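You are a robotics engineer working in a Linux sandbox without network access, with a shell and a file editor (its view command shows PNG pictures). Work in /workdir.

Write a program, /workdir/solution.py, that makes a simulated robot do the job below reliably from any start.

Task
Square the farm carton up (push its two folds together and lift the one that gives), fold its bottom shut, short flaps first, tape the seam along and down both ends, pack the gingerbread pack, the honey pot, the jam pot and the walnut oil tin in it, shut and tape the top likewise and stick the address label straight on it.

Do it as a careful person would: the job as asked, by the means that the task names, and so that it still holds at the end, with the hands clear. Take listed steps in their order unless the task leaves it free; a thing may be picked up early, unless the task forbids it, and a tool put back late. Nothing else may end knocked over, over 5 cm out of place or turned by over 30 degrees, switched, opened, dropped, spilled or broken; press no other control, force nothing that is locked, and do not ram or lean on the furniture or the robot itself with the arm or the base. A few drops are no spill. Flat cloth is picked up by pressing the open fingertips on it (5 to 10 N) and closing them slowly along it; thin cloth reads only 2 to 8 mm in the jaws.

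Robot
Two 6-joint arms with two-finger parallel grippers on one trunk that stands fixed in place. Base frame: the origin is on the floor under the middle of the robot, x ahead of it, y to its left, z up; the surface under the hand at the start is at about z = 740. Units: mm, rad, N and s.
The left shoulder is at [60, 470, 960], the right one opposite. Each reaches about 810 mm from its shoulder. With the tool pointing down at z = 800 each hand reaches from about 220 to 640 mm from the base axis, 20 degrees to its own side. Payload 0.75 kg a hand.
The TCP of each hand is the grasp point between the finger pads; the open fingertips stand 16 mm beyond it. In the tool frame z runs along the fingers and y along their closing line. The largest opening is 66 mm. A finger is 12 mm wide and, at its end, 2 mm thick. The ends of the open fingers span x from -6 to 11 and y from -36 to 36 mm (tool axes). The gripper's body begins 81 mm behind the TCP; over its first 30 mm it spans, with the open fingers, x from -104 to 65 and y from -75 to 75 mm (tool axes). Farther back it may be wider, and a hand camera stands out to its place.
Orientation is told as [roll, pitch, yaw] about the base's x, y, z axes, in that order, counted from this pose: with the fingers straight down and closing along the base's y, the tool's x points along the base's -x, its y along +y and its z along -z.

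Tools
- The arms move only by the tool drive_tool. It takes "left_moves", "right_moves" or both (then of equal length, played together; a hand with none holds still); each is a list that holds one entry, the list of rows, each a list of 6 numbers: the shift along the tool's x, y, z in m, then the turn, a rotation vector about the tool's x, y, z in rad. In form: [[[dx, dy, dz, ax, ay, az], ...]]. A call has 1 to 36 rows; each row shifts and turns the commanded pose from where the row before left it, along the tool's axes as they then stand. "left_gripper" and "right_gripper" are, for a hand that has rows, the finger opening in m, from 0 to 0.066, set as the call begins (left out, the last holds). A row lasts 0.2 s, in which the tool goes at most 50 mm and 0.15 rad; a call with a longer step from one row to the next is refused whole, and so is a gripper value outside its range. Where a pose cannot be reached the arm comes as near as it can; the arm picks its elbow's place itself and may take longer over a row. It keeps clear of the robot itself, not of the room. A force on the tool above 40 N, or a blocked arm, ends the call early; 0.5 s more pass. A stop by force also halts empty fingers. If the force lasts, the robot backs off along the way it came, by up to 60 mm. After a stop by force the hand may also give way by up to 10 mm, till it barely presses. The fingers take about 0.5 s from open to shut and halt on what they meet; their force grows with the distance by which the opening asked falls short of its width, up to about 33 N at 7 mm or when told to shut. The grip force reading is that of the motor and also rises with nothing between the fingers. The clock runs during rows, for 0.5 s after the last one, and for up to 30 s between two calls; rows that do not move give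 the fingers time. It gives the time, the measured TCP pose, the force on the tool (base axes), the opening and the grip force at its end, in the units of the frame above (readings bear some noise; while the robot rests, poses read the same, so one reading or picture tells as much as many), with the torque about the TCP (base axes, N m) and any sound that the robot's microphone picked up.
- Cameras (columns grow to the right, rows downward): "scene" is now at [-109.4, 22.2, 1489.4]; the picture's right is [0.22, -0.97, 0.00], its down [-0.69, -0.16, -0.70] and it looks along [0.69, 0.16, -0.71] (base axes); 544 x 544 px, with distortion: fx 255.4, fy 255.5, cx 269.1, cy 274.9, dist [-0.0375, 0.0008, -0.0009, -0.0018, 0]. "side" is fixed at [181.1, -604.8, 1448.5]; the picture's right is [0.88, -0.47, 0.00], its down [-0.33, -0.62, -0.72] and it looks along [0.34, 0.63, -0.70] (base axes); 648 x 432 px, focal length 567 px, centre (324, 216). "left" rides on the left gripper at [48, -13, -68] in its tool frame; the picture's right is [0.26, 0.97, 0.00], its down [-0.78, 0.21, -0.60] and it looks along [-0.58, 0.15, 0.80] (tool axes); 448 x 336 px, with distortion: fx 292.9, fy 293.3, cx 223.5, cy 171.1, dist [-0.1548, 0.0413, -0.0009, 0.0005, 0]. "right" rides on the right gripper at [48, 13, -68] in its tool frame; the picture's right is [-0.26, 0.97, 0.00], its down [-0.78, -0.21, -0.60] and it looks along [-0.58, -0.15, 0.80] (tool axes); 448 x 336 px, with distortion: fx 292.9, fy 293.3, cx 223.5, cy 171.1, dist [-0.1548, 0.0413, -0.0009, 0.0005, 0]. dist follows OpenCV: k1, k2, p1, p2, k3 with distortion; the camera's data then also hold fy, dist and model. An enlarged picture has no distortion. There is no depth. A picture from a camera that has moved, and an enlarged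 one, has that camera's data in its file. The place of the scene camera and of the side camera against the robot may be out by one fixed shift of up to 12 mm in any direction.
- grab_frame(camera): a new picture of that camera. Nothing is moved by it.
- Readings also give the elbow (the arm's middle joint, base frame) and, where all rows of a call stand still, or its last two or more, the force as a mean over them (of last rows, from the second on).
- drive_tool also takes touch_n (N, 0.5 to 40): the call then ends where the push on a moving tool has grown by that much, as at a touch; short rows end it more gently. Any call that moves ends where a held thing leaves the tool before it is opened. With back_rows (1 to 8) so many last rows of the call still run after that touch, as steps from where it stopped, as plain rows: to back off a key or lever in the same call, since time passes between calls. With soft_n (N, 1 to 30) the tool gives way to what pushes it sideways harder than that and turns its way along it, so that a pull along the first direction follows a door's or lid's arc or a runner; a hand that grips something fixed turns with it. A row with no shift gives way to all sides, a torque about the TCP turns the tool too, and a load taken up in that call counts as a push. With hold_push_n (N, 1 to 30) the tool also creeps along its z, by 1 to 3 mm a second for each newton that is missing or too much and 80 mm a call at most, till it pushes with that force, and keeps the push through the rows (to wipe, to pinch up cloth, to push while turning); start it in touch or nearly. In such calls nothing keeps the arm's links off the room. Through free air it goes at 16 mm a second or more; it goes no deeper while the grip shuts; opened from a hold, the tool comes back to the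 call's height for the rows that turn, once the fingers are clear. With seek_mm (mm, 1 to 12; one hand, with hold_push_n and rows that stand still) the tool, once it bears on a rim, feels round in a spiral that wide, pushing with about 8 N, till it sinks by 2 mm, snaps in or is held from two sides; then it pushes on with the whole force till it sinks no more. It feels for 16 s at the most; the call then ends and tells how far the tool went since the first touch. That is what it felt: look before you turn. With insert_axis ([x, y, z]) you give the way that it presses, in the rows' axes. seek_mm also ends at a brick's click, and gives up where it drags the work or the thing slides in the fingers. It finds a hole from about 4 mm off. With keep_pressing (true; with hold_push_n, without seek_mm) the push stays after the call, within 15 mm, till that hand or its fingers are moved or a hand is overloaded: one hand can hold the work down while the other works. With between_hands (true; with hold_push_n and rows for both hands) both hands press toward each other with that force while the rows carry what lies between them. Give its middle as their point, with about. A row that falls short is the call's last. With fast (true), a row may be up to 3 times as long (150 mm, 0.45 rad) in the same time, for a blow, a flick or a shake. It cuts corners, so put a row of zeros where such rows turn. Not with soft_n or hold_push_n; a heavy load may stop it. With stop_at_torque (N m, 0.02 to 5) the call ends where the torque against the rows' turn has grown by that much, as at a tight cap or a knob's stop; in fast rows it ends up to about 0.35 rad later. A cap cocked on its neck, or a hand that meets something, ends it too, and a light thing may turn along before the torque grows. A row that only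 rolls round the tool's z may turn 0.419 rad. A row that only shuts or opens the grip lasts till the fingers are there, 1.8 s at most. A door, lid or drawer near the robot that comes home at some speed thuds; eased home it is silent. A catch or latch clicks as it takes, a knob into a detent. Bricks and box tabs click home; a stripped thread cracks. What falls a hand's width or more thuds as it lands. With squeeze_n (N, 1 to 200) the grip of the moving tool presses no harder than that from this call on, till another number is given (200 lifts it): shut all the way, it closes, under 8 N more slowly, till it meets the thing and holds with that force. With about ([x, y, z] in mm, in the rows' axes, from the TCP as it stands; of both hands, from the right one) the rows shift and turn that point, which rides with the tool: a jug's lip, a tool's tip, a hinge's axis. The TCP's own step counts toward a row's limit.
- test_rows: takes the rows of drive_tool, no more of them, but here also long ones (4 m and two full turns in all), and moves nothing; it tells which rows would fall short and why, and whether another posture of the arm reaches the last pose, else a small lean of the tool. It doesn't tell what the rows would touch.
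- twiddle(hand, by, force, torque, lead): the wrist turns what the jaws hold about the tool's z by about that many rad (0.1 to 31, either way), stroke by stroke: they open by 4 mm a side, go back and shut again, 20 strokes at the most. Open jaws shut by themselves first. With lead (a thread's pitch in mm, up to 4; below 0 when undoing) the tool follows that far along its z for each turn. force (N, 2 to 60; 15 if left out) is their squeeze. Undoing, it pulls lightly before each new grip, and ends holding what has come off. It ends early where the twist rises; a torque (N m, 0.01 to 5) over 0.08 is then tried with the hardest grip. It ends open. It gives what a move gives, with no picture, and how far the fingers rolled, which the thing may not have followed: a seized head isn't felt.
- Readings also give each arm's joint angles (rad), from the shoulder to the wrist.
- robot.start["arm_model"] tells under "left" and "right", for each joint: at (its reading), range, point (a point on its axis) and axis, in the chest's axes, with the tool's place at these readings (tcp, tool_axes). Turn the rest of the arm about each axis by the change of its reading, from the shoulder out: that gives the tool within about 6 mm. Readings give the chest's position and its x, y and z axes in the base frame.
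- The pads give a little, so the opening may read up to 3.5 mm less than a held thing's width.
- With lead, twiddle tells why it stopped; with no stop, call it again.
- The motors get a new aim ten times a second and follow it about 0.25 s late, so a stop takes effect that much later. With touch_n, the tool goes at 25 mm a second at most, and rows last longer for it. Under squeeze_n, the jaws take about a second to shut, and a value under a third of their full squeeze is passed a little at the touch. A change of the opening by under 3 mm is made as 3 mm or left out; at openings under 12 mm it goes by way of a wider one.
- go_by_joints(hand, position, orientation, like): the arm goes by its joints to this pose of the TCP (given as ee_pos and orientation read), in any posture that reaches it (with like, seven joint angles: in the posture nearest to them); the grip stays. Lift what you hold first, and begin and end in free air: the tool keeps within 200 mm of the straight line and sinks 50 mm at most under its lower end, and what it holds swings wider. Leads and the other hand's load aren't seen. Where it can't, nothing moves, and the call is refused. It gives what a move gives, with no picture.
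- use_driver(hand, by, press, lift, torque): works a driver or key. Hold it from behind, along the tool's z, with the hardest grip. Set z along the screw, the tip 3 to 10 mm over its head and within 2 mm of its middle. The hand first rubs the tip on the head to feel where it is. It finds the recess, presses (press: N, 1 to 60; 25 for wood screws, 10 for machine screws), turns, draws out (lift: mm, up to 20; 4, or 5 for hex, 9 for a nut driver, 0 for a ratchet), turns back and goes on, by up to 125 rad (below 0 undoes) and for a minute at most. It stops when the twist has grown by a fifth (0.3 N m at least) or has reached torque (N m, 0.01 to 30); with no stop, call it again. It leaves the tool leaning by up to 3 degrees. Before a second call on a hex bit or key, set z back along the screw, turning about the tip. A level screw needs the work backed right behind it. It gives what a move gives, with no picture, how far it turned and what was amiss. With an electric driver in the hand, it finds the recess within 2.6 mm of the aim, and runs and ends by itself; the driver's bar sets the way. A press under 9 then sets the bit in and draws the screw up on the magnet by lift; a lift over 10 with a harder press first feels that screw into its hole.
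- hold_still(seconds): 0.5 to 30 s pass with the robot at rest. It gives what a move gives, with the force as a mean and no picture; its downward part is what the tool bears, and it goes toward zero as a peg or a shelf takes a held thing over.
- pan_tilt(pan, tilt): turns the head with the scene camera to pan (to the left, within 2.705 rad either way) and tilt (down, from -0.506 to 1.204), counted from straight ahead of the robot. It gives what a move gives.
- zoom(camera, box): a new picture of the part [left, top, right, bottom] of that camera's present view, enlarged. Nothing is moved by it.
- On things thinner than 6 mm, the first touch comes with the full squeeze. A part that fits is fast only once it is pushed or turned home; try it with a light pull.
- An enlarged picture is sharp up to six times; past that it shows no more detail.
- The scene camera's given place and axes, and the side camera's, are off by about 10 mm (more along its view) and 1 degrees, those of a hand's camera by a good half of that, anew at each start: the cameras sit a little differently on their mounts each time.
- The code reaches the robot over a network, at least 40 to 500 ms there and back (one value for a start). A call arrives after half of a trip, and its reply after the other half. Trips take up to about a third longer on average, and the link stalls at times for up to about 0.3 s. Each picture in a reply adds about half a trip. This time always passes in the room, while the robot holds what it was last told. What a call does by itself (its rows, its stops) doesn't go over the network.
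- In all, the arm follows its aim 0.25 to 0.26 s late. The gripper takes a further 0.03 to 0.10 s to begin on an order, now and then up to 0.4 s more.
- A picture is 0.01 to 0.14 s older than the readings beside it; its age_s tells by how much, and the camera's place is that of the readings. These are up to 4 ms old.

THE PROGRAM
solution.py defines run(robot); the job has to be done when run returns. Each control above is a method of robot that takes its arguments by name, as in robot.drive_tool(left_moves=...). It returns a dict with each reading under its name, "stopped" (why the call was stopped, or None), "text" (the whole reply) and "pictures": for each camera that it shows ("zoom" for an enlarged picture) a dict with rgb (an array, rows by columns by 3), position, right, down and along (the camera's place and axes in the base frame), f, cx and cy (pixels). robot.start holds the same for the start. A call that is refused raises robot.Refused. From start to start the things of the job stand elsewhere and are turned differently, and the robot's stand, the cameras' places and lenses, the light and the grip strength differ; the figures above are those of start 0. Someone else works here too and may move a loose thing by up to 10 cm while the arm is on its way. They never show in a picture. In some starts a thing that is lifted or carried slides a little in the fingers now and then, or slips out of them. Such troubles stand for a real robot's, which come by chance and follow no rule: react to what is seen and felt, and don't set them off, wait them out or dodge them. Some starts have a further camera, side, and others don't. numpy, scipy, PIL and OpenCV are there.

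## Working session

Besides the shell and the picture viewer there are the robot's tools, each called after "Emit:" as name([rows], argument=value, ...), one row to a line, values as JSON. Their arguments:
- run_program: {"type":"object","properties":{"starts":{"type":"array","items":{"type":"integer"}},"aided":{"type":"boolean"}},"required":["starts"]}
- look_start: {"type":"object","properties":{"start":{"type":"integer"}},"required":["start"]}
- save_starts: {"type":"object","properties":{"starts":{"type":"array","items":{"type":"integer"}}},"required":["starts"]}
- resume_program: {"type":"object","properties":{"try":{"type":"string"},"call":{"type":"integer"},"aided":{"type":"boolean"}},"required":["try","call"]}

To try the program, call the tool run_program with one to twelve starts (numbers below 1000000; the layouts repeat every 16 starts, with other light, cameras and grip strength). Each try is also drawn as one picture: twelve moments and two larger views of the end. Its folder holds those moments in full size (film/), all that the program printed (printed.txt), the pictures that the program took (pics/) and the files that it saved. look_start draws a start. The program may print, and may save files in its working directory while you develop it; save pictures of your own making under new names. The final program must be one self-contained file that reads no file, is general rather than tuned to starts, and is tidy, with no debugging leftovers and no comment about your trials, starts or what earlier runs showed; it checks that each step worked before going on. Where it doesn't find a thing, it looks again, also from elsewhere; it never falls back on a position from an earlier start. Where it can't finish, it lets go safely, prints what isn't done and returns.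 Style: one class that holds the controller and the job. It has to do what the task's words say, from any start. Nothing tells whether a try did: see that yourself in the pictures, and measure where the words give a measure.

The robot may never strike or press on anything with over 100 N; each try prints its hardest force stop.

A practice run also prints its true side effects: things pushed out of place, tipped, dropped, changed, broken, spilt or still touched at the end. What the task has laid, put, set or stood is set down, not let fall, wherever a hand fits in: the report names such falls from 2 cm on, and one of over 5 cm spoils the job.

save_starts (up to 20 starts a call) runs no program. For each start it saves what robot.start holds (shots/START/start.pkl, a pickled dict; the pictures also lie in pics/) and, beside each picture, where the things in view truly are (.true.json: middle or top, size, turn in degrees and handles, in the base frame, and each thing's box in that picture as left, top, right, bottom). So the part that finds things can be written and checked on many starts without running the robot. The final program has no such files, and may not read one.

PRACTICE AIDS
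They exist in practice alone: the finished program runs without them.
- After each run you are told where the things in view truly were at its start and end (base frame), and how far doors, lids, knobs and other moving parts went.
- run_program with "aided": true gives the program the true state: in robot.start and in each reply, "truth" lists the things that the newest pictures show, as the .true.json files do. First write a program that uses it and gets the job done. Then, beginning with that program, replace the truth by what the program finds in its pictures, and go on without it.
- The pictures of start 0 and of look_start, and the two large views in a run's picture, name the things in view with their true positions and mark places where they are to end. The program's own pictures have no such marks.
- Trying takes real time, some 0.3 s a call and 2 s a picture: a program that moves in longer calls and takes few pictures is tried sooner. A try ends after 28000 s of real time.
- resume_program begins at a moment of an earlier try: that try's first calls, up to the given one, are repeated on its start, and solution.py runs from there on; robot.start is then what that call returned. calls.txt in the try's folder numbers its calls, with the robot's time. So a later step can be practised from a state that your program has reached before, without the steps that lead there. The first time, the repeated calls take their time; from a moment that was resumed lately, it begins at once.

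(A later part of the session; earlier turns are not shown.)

```bash
cd /workdir && wc -l sol/*.py && ls runs | tail -5 && cat sol/r_tape.py
```

```text
  201 sol/a_head.py
  117 sol/b_see.py
  120 sol/c_find.py
   71 sol/c_fold.py
   51 sol/d_room.py
  196 sol/m_control.py
   86 sol/n_calibrate.py
   85 sol/n_watch.py
  239 sol/o_clear.py
  274 sol/p_square.py
  176 sol/r_tape.py
  122 sol/s_pack.py
   92 sol/t_label.py
   45 sol/y_job.py
 1875 total
130_start32
131_start38
132_start32
133_start38
134_start32

    # ---------------------------------------------------------------- the tape gun

    def gun_handle(self, lay, raised=0.0):
        """The hand at the front end of the handle; the gun is raised from its `lay` by this angle about its nose."""
        nose = lay @ GUN_ROLLER @ shift(*GUN_NOSE) @ turn("y", raised)
        return place(*apply(nose, np.subtract(GUN_GRASP, GUN_NOSE)), yaw_of(lay)) @ turn("y", -GUN_TILT) @ DOWN

    def lift_gun(self, lay, squeeze):
        """Held not too firmly, the gun tips in the fingers as it rises, till its handle rests against the hand."""
        self.move(right=self.gun_handle(lay), step=12)
        self.grip(right=0, wait=6, squeeze_n=squeeze)
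        del self.things["tape gun"]
        self.load["right"], self.gun_grip, self.put_back["right"] = GUN_LOAD, GUN_GRIP, self.lay_gun_down
        self.move(right=[self.gun_handle(lay, raised) for raised in range(0, 29, 4)], step=14, wait=2)
        self.grip(right=0, squeeze_n=200)
        self.move(right=shift(z=90) @ self.aim["right"], step=20)
        self.see_gun()

    def take_gun(self):
        """Takes the gun; again if it has been moved, has slid in the fingers or hasn't tipped all the way."""
        squeeze = 24
        for _ in range(6):
            last_seen = self.things["tape gun"]
            lay = self.find("tape gun")
            if distance(lay, last_seen) > 20:
                self.gun_home = lay
            self.swing("right", shift(z=HOVER) @ self.gun_handle(lay), USUAL_POSTURE)
            self.move(right=shift(z=60) @ self.gun_handle(lay), grip={"right": 50})
            if not self.lies_still("tape gun"):
                self.rise("right", TABLE + 200)
                self.park("right")
                continue
            with suppress(Stopped):
                self.lift_gun(lay, squeeze)
                if np.degrees(rotation_vector(self.gun_grip @ inv(GUN_GRIP)))[1] > 10:
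                    squeeze -= 4
                elif distance(self.gun_grip, GUN_GRIP) < 23:
                    self.put_back["right"] = self.put_gun_back
                    return
            self.lay_gun_down()
        raise Failed("the tape gun can't be picked up")

    def gun_pose(self, top, x, z, steep, twist=0.0, y=0.0):
        """The tool pose with the roller at (x, z) over the seam and the gun raised by `steep`.

        The gun gives by turning about the fingers, so it is pressed on a wall by a twist of the hand about them.
        """
        return top @ shift(x, y, z) @ turn("y", steep) @ turn("x", 90) @ self.gun_grip @ turn("z", twist)

    def roll(self, top, *path, **options):
        return self.move(right=[self.gun_pose(top, *at) for at in path], **options)

    def press_on_wall(self, top, at, twists):
        """Presses the roller on a wall, harder till the tape is heard to take. Gives that twist, or None."""
        before = len(self.heard)
        for twist in twists:
            self.roll(top, (*at, twist, 2), step=6, wait=1)
            if self.has_heard("rip", before):
                return twist
        return None

    def start_tape(self, top):
        """Sticks the tape's end on the far wall and rolls up it and over half the seam. The aim lies in the carton."""
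        for _ in range(4):
            self.roll(top, (135, 30, 80, 0, -70), step=20, wait=1)
            self.see_gun()
            self.roll(top, (137, 20, 80), (137, -37, 88), step=14)
            twist = self.press_on_wall(top, (120, -37, 90), range(8, 24, 3))
            self.heard.clear()
            if twist:
                self.roll(top, (120, -37, 90, twist + 4, 2), (120, -16, 90, twist + 4, 2), step=5, wait=2)
            self.roll(top, (128, -16, 88), (128, 26, 84), (96, 30, 84), step=10, wait=1)
            if twist:
                self.see_gun(1)
                self.roll(top, (92, 22, 84), (92, 1, 84), step=6, wait=1)
                self.roll(top, (-15, 1, 84), step=8)
                if not self.has_heard("snap"):
                    return
                self.roll(top, (-10, 40, 84), step=12)
        raise Stopped("the tape doesn't take at the far end")

    def end_tape(self, top):
        """Rolls on to the near edge, brings the gun down flat and rolls down the wall. True if the tape is whole."""
        self.move(left=self.seam_pose(top, 30), step=12)
        self.move(left=[self.flap_pose(top, 1, -75, 90, 20, 35), self.flap_pose(top, 1, -40, 90, 28, 25),
                        self.flap_pose(top, 1, -40, 90, 28, -12)], grip={"left": 0}, step=14)
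        self.roll(top, (-116, 1, 84), step=8, wait=1)
        self.roll(top, (-116, 20, 84), (-102, 40, 84), step=10)
        self.flip_wrist("right", inv(self.gun_grip)[:3, 3], self.gun_pose(top, -102, 42, 38), (1.7, 0, 2, 1.8, -0.8, 0.7))
        for _ in range(3):
            self.roll(top, (-138, 22, 28), step=10, wait=1)
            self.see_gun(2)
            self.roll(top, (-140, 10, 26), (-140, -24, 26), step=9)
            twist = self.press_on_wall(top, (-119, -24, 26), range(-2, -18, -3))
            if twist:
                self.roll(top, (-117, -46, 31, twist - 2, 4), step=5, wait=1)
            self.roll(top, (-136, -28, 32), step=8)
            if twist:
                break
        whole = twist and not self.has_heard("snap")
        self.roll(top, (-146, 0, 38), (-160, 60, 38), (-100, 110, 45), step=14)
        return whole

    def lay_gun_down(self):
        """Lays the gun in its place, nose first, unless it has already left the fingers."""
        def handle(raised=0.0, z=0.0):
            return shift(z=z + np.clip(self.gun_grip[2, 3] + 10, 0, 12)) @ self.gun_handle(self.gun_home, raised)

        for _ in range(3):
            with suppress(Stopped):
                if "tape gun" not in self.things and self.holds_something("right"):
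                    self.move(right=handle(31, 90))
                    self.move(right=handle(31, 20), step=18)
                    self.move(right=[handle(raised) for raised in range(31, 0, -5)] + [handle()], step=9, wait=1)
                break
        self.load["right"], self.things["tape gun"] = NO_LOAD, self.gun_home
        self.put_back.pop("right", None)
        self.grip(right=50, squeeze_n=200)
        self.rise("right", max(self.aim["right"][2, 3] + 30, TABLE + 200))
        self.park("right")
        self.find("tape gun")

    def put_gun_back(self):
        self.rise("right", self.aim["right"][2, 3] + self.upper_face()[2, 3] + 70
                  - (self.aim["right"] @ inv(self.gun_grip))[2, 3])
        self.flip_wrist("right", (0, 0, 0), place(330, -330, 1120, 45) @ turn("y", -10) @ DOWN, (0.5, -0.5, 2, 0, 1, 0))
        self.lay_gun_down()

    def tidy_gun(self):
        for _ in range(2):
            lay = self.things["tape gun"]
            if distance(lay, self.gun_home) > 35 or abs(wrap(yaw_of(lay) - yaw_of(self.gun_home))) > 20:
                self.take_gun()
                self.lay_gun_down()

    def tape_lies(self):
        """Whether tape is seen all along the seam and down the near wall; it is more strongly coloured than card."""
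        top = self.upper_face()
        picture = self.look(top[:3, 3], 170)

        def strength(x0, x1, z0, z1, y):
            return np.median(sample(tint(picture)[..., 1], project(picture, apply(top, lattice(x0, x1, y - 12, y + 12, z0, z1, 4)))))

        stretches = [(x, x + 32, 0, 0) for x in range(-96, 96, 32)] + [(-LONG - 2, -LONG - 2, -30, -12)]
        return all(strength(*stretch, 0) > 0.12 + min(strength(*stretch, y) for y in (-52, 52)) for stretch in stretches)

    def tape(self, top):
        """Tapes the upper face, which the left hand keeps shut. Tells whether the tape was laid in one piece."""
        self.take_gun()
        rise = 932 - top[2, 3]
        self.roll(top, (160, 40 + 0.6 * rise, 45, 0, -260), (150, 25 + 0.3 * rise, 70, 0, -140), step=25)
        self.start_tape(top)
        whole = self.end_tape(top)
        self.put_gun_back()
        self.move(left=[shift(z=40) @ self.aim["left"], shift(y=200, z=100) @ self.aim["left"]])
        self.park("left")
        return whole

    def seal(self, shut):
        """Shuts the upper face by `shut` and tapes it; again, if the tape isn't all there or doesn't hold."""
        spot = TAPE_SPOT if self.carton.posture == "bottom up" else BOX_SPOT
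        for _ in range(4):
            try:
                shut(self.upper_face())
                self.see_carton(flaps=SHUT)
                whole = self.tape(self.upper_face())
            except Stopped:
                whole = False
                self.back_off()
            self.see_carton(*(self.carton._replace(flaps=flaps) for flaps in SPRUNG), flaps=SHUT)
            if whole and self.carton.flaps == SHUT and self.tape_lies():
                return self.tidy_gun()
            self.slide_carton(spot)
            shut = self.shut_long_flaps_again
        raise Failed("the tape doesn't hold")
```

```bash
cd /workdir && cat sol/a_head.py sol/m_control.py
```

```text
"""Squares up the farm carton, shuts and tapes it, packs it and sticks the label on.

Poses are 4 x 4 matrices in the base frame; lengths are in mm, angles in degrees, joints in rad.
"""
import itertools
from collections import namedtuple
from contextlib import suppress

import cv2
import numpy as np
from scipy.optimize import least_squares, minimize
from scipy.spatial.transform import Rotation

SIDE = {"left": 1, "right": -1}
OTHER = {"left": "right", "right": "left"}
TABLE, HOVER, CARRY, LANDING = 740.0, 150.0, 985.0, 275.0

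# The arm.
UPPER_ARM, FOREARM, HAND, ELBOW_BEND = 305.9, 300.0, 199.8, 0.196
JOINT_LOW = np.array([-3.054, -1.815, 0.035, -3.054, -1.833, -3.054])
JOINT_HIGH = np.array([3.054, 1.222, 3.107, 3.054, 2.199, 3.054])
JOINT_FRICTION = np.array([5.0, 10.5, 9.0, 6.0, 6.5, 5.0]) / 1000       # rad
FRICTION_BY_TORQUE = np.array([0, 1.2, 0, 0, 0, 0]) / 1000              # rad per N m
SAG_BY_OWN_WEIGHT = np.array([0, 3.2, 1.7, 0, 0, 0]) / 1000             # rad per N m
SAG_BY_LOAD = np.array([0, 5.0, 1.5, 23.0, 9.0, 60.0]) / 1000           # rad per N m

# How far the readings may be off: for each arm its six joints (degrees), its foot's place (mm) and tilt,
# then the scene camera's place and aim. The waist is off together with the forearm's roll.
ERROR_SPREAD = np.diag([0.25, 0.4, 0.4, 4, 1.2, 2.5, 3.5, 3.5, 1, 0.35, 0.35] * 2 + [10, 10, 15, 0.8, 0.8, 0.8])
ERROR_SPREAD[[0, 11], [3, 14]] = -1.28
ARM_ERRORS, CAMERA_ERRORS = {"left": slice(0, 11), "right": slice(11, 22)}, slice(22, 28)

# Poses (x, y, z, lean, pitch, yaw) in which a hand shows its fingertips to the scene camera.
SHOWING = ((250, 150, 870, 30, 20, 0), (430, -60, 870, 60, 0, -50), (250, 150, 870, 60, -20, -50),
           (250, 150, 1100, 60, -20, -50), (250, -60, 870, 60, -20, -50), (250, 40, 1100, 30, 0, -50),
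           (250, 260, 870, 0, 20, -50), (430, 260, 1100, 60, 20, -50), (250, -60, 1100, 30, 45, 0),
           (340, 260, 870, -30, 45, -50))
USUAL_POSTURE = (0.8, 0, 2, 0, 1, 0.8)

# The carton: half length and half width between the creases, wall height, flap length, height of its floor.
LONG, WIDE, WALL, FLAP, FLOOR = 110.0, 80.0, 111.0, 80.0, 8.0

# The lying tape gun: its grasp and its nose from the roller, and its weight (kg) with its place in the tool frame.
GUN_GRASP, GUN_NOSE, GUN_LOAD, GUN_TILT = (-180, 33, -8), (12, 0, -29), (0.45, (-40, 10, 30)), 10


class Failed(Exception):
    """A step of the job could not be done."""


class Stopped(Failed):
    """A move ended early, by force or because a held thing slipped."""


def shift(x=0.0, y=0.0, z=0.0):
    pose = np.eye(4)
    pose[:3, 3] = x, y, z
    return pose


def turn(axis, degrees):
    i, j = {"x": (1, 2), "y": (2, 0), "z": (0, 1)}[axis]
    pose = np.eye(4)
    pose[i, i] = pose[j, j] = np.cos(np.radians(degrees))
    pose[j, i] = np.sin(np.radians(degrees))
    pose[i, j] = -pose[j, i]
    return pose


def place(x, y, z=TABLE, yaw=0.0):
    return shift(x, y, z) @ turn("z", yaw)


def at_height(pose, z):
    return shift(z=z - pose[2, 3]) @ pose


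def yaw_of(pose):
    return np.degrees(np.arctan2(pose[1, 0], pose[0, 0]))


def wrap(degrees, period=360.0):
    return (degrees + period / 2) % period - period / 2


def sin(degrees):
    return np.sin(np.radians(degrees))


def cos(degrees):
    return np.cos(np.radians(degrees))


def apply(pose, points):
    return np.asarray(points, float) @ pose[:3, :3].T + pose[:3, 3]


def rotation_vector(pose):
    return Rotation.from_matrix(pose[:3, :3]).as_rotvec()


def blend(a, b, share):
    """The pose that lies by this share of the way from a to b."""
    pose = shift(*(a[:3, 3] + share * (b[:3, 3] - a[:3, 3])))
    pose[:3, :3] = a[:3, :3] @ Rotation.from_rotvec(share * rotation_vector(inv(a) @ b)).as_matrix()
    return pose


inv = np.linalg.inv
DOWN = np.diag([-1.0, 1.0, -1.0, 1.0])      # fingers down, closing along y, TCP at the origin
TIP = DOWN @ shift(z=-16)                   # the same with the fingertips at the origin
GUN_ROLLER = shift(141, -50, 29)            # from the middle of the lying gun
GUN_GRIP = shift(-184, 33, -8) @ turn("y", -38) @ DOWN      # the hand on the lifted gun
LABEL_END = shift(-39, 0, 75)               # where the label is pinched, from the table under its middle

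# Where the carton stands to have its bottom folded, to have it taped, to be turned over, and to be packed.
FOLD_SPOT, TAPE_SPOT = place(326, 0, TABLE, -90), place(345, -60, TABLE, -12)
TURN_SPOT, BOX_SPOT = place(410, -30), place(348, 6, TABLE, -10)

# The things to pack, in their order: the hand, the size, the squeeze (N), the hand's pitch and the place on the
# carton's floor. The hand is too wide to reach the far end upright, so the pack is set there on its near edge.
GOODS = {
    "gingerbread pack": ("left", (120, 48, 42), 5, 0, shift(40, -3) @ turn("y", -20) @ shift(24) @ turn("z", 90)),
    "honey pot": ("right", (52, 52, 58), 200, 8, shift(2, 30) @ turn("z", -90)),
    "jam pot": ("right", (52, 52, 58), 200, -4, shift(2, -30) @ turn("z", -90)),
    "walnut oil tin": ("left", (48, 30, 69), 200, 25, shift(-64)),
}


def arm_frames(hand, joints):
    """The frames after each of the six joints, and the tool pose."""
    a = np.degrees(joints) * [-SIDE[hand], 1, 1, -SIDE[hand], 1, -SIDE[hand]]
    links = (shift(60, 470 * SIDE[hand], 960), shift(),
             shift(UPPER_ARM * np.sin(ELBOW_BEND), 0, UPPER_ARM * np.cos(ELBOW_BEND)),
             shift(z=FOREARM), shift(), shift())
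    frames = [np.eye(4)]
    for link, axis, angle in zip(links, "zyyzyz", a):
        frames.append(frames[-1] @ link @ turn(axis, angle))
    return np.array(frames[1:]), frames[-1] @ shift(z=HAND)


def solve_arm(hand, pose, near, margin=0.04):
    """The joint angles for a tool pose that lie nearest to `near`, or None."""
    mirror = -SIDE[hand]
    wrist = pose[:3, 3] - HAND * pose[:3, 2] - (60, 470 * SIDE[hand], 960)
    cosine = (wrist @ wrist - UPPER_ARM ** 2 - FOREARM ** 2) / (2 * UPPER_ARM * FOREARM)
    if abs(cosine) > 0.985:
        return None
    bend = np.arccos(cosine)
    lean = (np.arctan2(np.hypot(*wrist[:2]), wrist[2])
            - np.arctan2(FOREARM * np.sin(bend), UPPER_ARM + FOREARM * np.cos(bend)))
    swing = np.arctan2(wrist[1], wrist[0])
    rest = (turn("z", np.degrees(swing)) @ turn("y", np.degrees(lean + bend))).T @ pose
    found = [np.array([mirror * swing, lean - ELBOW_BEND, bend + ELBOW_BEND,
                       mirror * np.arctan2(s * rest[1, 2], s * rest[0, 2]),
                       s * np.arccos(np.clip(rest[2, 2], -1, 1)),
                       mirror * np.arctan2(s * rest[2, 1], -s * rest[2, 0])]) for s in (1, -1)]
    found = [q for q in found if np.all(q > JOINT_LOW + margin) and np.all(q < JOINT_HIGH - margin)]
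    return min(found, key=lambda q: np.abs(q - near).sum(), default=None)


def arm_errors(errors, hand):
    """The offsets of the joints, and how the whole arm is displaced."""
    errors, shoulder = errors[ARM_ERRORS[hand]], shift(60, 470 * SIDE[hand], 960)
    tilt = shoulder @ turn("x", errors[9]) @ turn("y", errors[10]) @ shift(*-shoulder[:3, 3])
    return np.radians(errors[:6]), shift(*errors[6:9]) @ tilt


def true_tool(errors, hand, joints):
    """The tool pose at these joint readings."""
    offsets, foot = arm_errors(errors, hand)
    return foot @ arm_frames(hand, joints + offsets)[1]


def true_view(errors, picture):
    """A picture of the scene camera with the pose that it was truly taken from."""
    moved, turned = np.split(errors[CAMERA_ERRORS], 2)
    pose = shift(*(picture["position"] + moved))
    axes = np.column_stack([picture["right"], picture["down"], picture["along"]])
    pose[:3, :3] = cv2.Rodrigues(np.radians(turned))[0] @ axes
    return dict(picture, pose=pose)


def weight_torques(hand, joints, load):
    """The joint torques from the arm's own weight and from a load (kg, place in the tool frame)."""
    frames, tool = arm_frames(hand, joints)
    points = frames[:, :3, 3]
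    axes = np.array([frame[:3, i] * (-SIDE[hand] if i == 2 else 1)
                     for frame, i in zip(frames, (2, 1, 1, 2, 1, 2))])

    def torques(mass, centre, carriers):
        torque = np.sum(axes * np.cross(centre - points, (0, 0, -9.81e-3 * mass)), axis=1)
        return torque * (np.arange(6) < carriers)

    own = (torques(0.79, 0.3 * points[1] + 0.7 * points[2], 2)
           + torques(0.73, 0.38 * points[2] + 0.62 * points[3], 3)
           + torques(0.85, apply(tool, (-10, 0, -105)), 6))
    return own, torques(load[0], apply(tool, load[1]), 6)


NO_LOAD = (0.0, (0, 0, 0))


class CartonPacker:
    """The controller of both arms and the job."""

    def __init__(self, robot):
        self.robot = robot
        self.reading = dict(robot.start)
        self.heard = []
        self.errors = np.zeros(len(ERROR_SPREAD))
        self.grey = np.ones(3, np.float32)
        self.things = {"platform": place(0, 0)}
        self.load = {hand: NO_LOAD for hand in SIDE}
        self.put_back = {}
        self.carton = self.gun_home = self.gun_grip = self.scene = self.backdrop = None
        self.aim, self.sent, self.joints, self.heading = {}, {}, {}, {}
        self.take_measured()

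    # ---------------------------------------------------------------- moving

    def call(self, control, **arguments):
        try:
            reply = getattr(self.robot, control)(**arguments)
        except self.robot.Refused as refusal:
            self.take_measured()
            raise Stopped(f"{control} was refused: {refusal}") from refusal
        self.reading.update(reply)
        self.heard += [line for line in reply["text"].splitlines() if line.startswith("heard")]
        return reply

    def has_heard(self, sound, since=0):
        return any(sound in line for line in self.heard[since:])

    def pose(self, hand):
        return true_tool(self.errors, hand, self.measured_joints(hand))

    def measured_joints(self, hand):
        return np.delete(self.reading[hand + "_joint angles"], 2)

    def width(self, hand):
        return self.reading[hand + "_width"]

    def force(self, hand):
        return np.linalg.norm(self.reading[hand + "_wrist_force"])

    def solve(self, hand, pose, near=None, margin=0.04):
        """The joint readings at which the tool truly has this pose, or None."""
        offsets, foot = arm_errors(self.errors, hand)
        joints = solve_arm(hand, inv(foot) @ pose, offsets + (self.joints[hand] if near is None else near), margin)
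        return None if joints is None else joints - offsets

    def command_for(self, hand, joints, heading):
        """The pose to command so that the soft joints, moving in `heading`, come to `joints`."""
        own, carried = weight_torques(hand, joints, self.load[hand])
        friction = JOINT_FRICTION + FRICTION_BY_TORQUE * np.abs(own + carried)
        sag = SAG_BY_OWN_WEIGHT * own + SAG_BY_LOAD * carried
        return arm_frames(hand, np.clip(joints + heading * friction - sag, JOINT_LOW, JOINT_HIGH))[1]

    def swing(self, hand, pose, near=None):
        """Goes by the joints through free air, which also makes the commanded pose known."""
        joints = self.solve(hand, pose, near)
        if joints is None:
            raise Failed(f"the {hand} hand can't reach a pose")
        heading = np.clip((joints - self.joints[hand]) / 0.05, -1, 1)
        sent = self.command_for(hand, joints, heading)
        reply = self.call("go_by_joints", hand=hand, position=sent[:3, 3].tolist(),
                          orientation=Rotation.from_matrix((sent @ DOWN)[:3, :3]).as_euler("xyz").tolist(),
                          like=np.insert(joints, 2, 0).tolist())
        self.aim[hand], self.sent[hand], self.joints[hand], self.heading[hand] = pose, sent, joints, heading
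        if reply["stopped"]:
            self.take_measured()
            raise Stopped(f"the {hand} hand met something on its way")

    def flip_wrist(self, hand, point, pose, near):
        """Goes through the straight wrist to its other posture, keeping `point` (tool frame) on its way."""
        first, last = self.joints[hand], self.solve(hand, pose, near)
        if last is None:
            raise Failed(f"the {hand} hand can't reach a pose")
        start, end = apply(self.aim[hand], point), apply(pose, point)
        path = []
        for share in np.linspace(0, 1, 21)[1:]:
            joints, goal = first + share * (last - first), start + share * (end - start)
            joints[:3] = least_squares(
                lambda arm: apply(true_tool(self.errors, hand, np.r_[arm, joints[3:]]), point) - goal, joints[:3]).x
            path.append(true_tool(self.errors, hand, joints))
        return self.move(**{hand: path}, step=45)

    def take_measured(self):
        for hand in SIDE:
            self.joints[hand], self.heading[hand] = self.measured_joints(hand), np.zeros(6)
            self.aim[hand], self.sent[hand] = self.pose(hand), arm_frames(hand, self.joints[hand])[1]

    def sample(self, paths, step):
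        """Cuts the hands' paths, which are played together, into the poses of single rows."""
        count = max(len(path) for path in paths.values())
        poses = {hand: [self.aim[hand]] for hand in paths}
        for i in range(count):
            legs = {hand: (poses[hand][-1], path[min(i, len(path) - 1)]) for hand, path in paths.items()}
            rows = max(max(np.linalg.norm(b[:3, 3] - a[:3, 3]) / step,
                           np.linalg.norm(rotation_vector(inv(a) @ b)) / np.clip(step / 120, 0, max(0.1, step / 350)))
                       for a, b in legs.values())
            rows = max(1, int(np.ceil(rows - 0.01)))
            for hand, (a, b) in legs.items():
                poses[hand] += [blend(a, b, (k + 1) / rows) for k in range(rows)]
        return {hand: samples[1:] for hand, samples in poses.items()}

    def plan_rows(self, hand, poses):
        """For each pose the state that the hand is in once it is there."""
        joints, heading, states = self.joints[hand], self.heading[hand], []
        for pose in poses:
            after = self.solve(hand, pose, joints)
            if after is None or np.abs(after - joints).max() > 1.2:
                raise Failed(f"the {hand} hand can't reach {pose[:3, 3].round()}")
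            heading = np.clip(heading + (after - joints) / 0.004, -1, 1)
            joints = after
            states.append((pose, self.command_for(hand, joints, heading), joints, heading))
        return states

    def move(self, left=None, right=None, step=30.0, grip=None, wait=0, may_stop=False, **options):
        """Moves through a pose or a list of poses, `step` mm a row. False if it was stopped."""
        paths = {hand: path if isinstance(path, list) else [path]
                 for hand, path in (("left", left), ("right", right)) if path is not None}
        states = {hand: self.plan_rows(hand, poses + poses[-1:] * wait)
                  for hand, poses in self.sample(paths, step).items()}
        rows = {hand: [] for hand in paths}
        for now in zip(*states.values()):
            legs = [(self.sent[hand], state[1]) for hand, state in zip(paths, now)]
            parts = 1 + int(max(max(np.linalg.norm(b[:3, 3] - a[:3, 3]) / 49,
                                    np.linalg.norm(rotation_vector(inv(a) @ b)) / 0.147) for a, b in legs))
            for hand, state, (a, b) in zip(paths, now, legs):
                for k in range(parts):
                    change = inv(blend(a, b, k / parts)) @ blend(a, b, (k + 1) / parts)
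                    rows[hand].append([*(change[:3, 3] / 1000).tolist(), *rotation_vector(change).tolist()])
                self.aim[hand], self.sent[hand], self.joints[hand], self.heading[hand] = state
        options.update({hand + "_gripper": opening / 1000 for hand, opening in (grip or {}).items()})
        for first in range(0, len(next(iter(rows.values()))), 36):
            reply = self.call("drive_tool", **options,
                              **{hand + "_moves": [rows[hand][first:first + 36]] for hand in paths})
            if reply["stopped"] or any("out of reach" in key for key in reply):
                self.take_measured()
                if may_stop:
                    return False
                raise Stopped(reply["stopped"] or "a pose was out of reach")
        return True

    def both(self, poses_of, **options):
        """Moves both hands; `poses_of` gives a hand's path from its side, +1 or -1."""
        return self.move(poses_of(1), poses_of(-1), **options)

    def grip(self, left=None, right=None, wait=3, **options):
        openings = {hand: opening for hand, opening in (("left", left), ("right", right)) if opening is not None}
        return self.move(**{hand: self.aim[hand] for hand in openings}, grip=openings, wait=wait, **options)

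    def holds_something(self, hand):
        self.grip(**{hand: 0})
        return self.width(hand) > 10

    def touch_down(self, push, **poses):
        """Lowers the hands in small steps, from a little over these poses, till each bears on something with `push` N."""
        def borne(hand):
            return self.reading[hand + "_wrist_force"][2]

        self.move(**{hand: shift(z=9) @ pose for hand, pose in poses.items()}, step=5, wait=2)
        free = {hand: min(borne(hand), 10) for hand in poses}
        for _ in range(12):
            lower = {hand: shift(z=-1.5) @ self.aim[hand] for hand in poses if borne(hand) - free[hand] < push}
            if lower:
                self.move(**lower, wait=1)

    def park(self, *hands):
        for hand in hands:
            self.swing(hand, place(330, SIDE[hand] * 470, 1130) @ DOWN, USUAL_POSTURE)

    def rise(self, hand, height):
        """Goes straight up, as far as the arm can, to this height."""
        for z in np.arange(height, self.aim[hand][2, 3], -25):
            with suppress(Failed):
                return self.move(**{hand: at_height(self.aim[hand], z)}, step=16)

    def back_off(self):
        """Puts back what the hands hold, lets go of the carton, and takes the hands up and away."""
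        self.take_measured()
        for hand in list(self.put_back) * 3:
            if hand in self.put_back:
                with suppress(Failed):
                    self.put_back[hand]()
        self.put_back.clear()
        for hand in SIDE:
            self.load[hand] = NO_LOAD
            with suppress(Failed):
                self.grip(**{hand: min(66, self.width(hand) + 12)}, squeeze_n=200)
        for hand in SIDE:
            self.rise(hand, self.aim[hand][2, 3] + 60)
        for hand in SIDE:
            self.rise(hand, 1070)
        self.park(*sorted(SIDE, key=lambda hand: -self.aim[hand][2, 3]))
```

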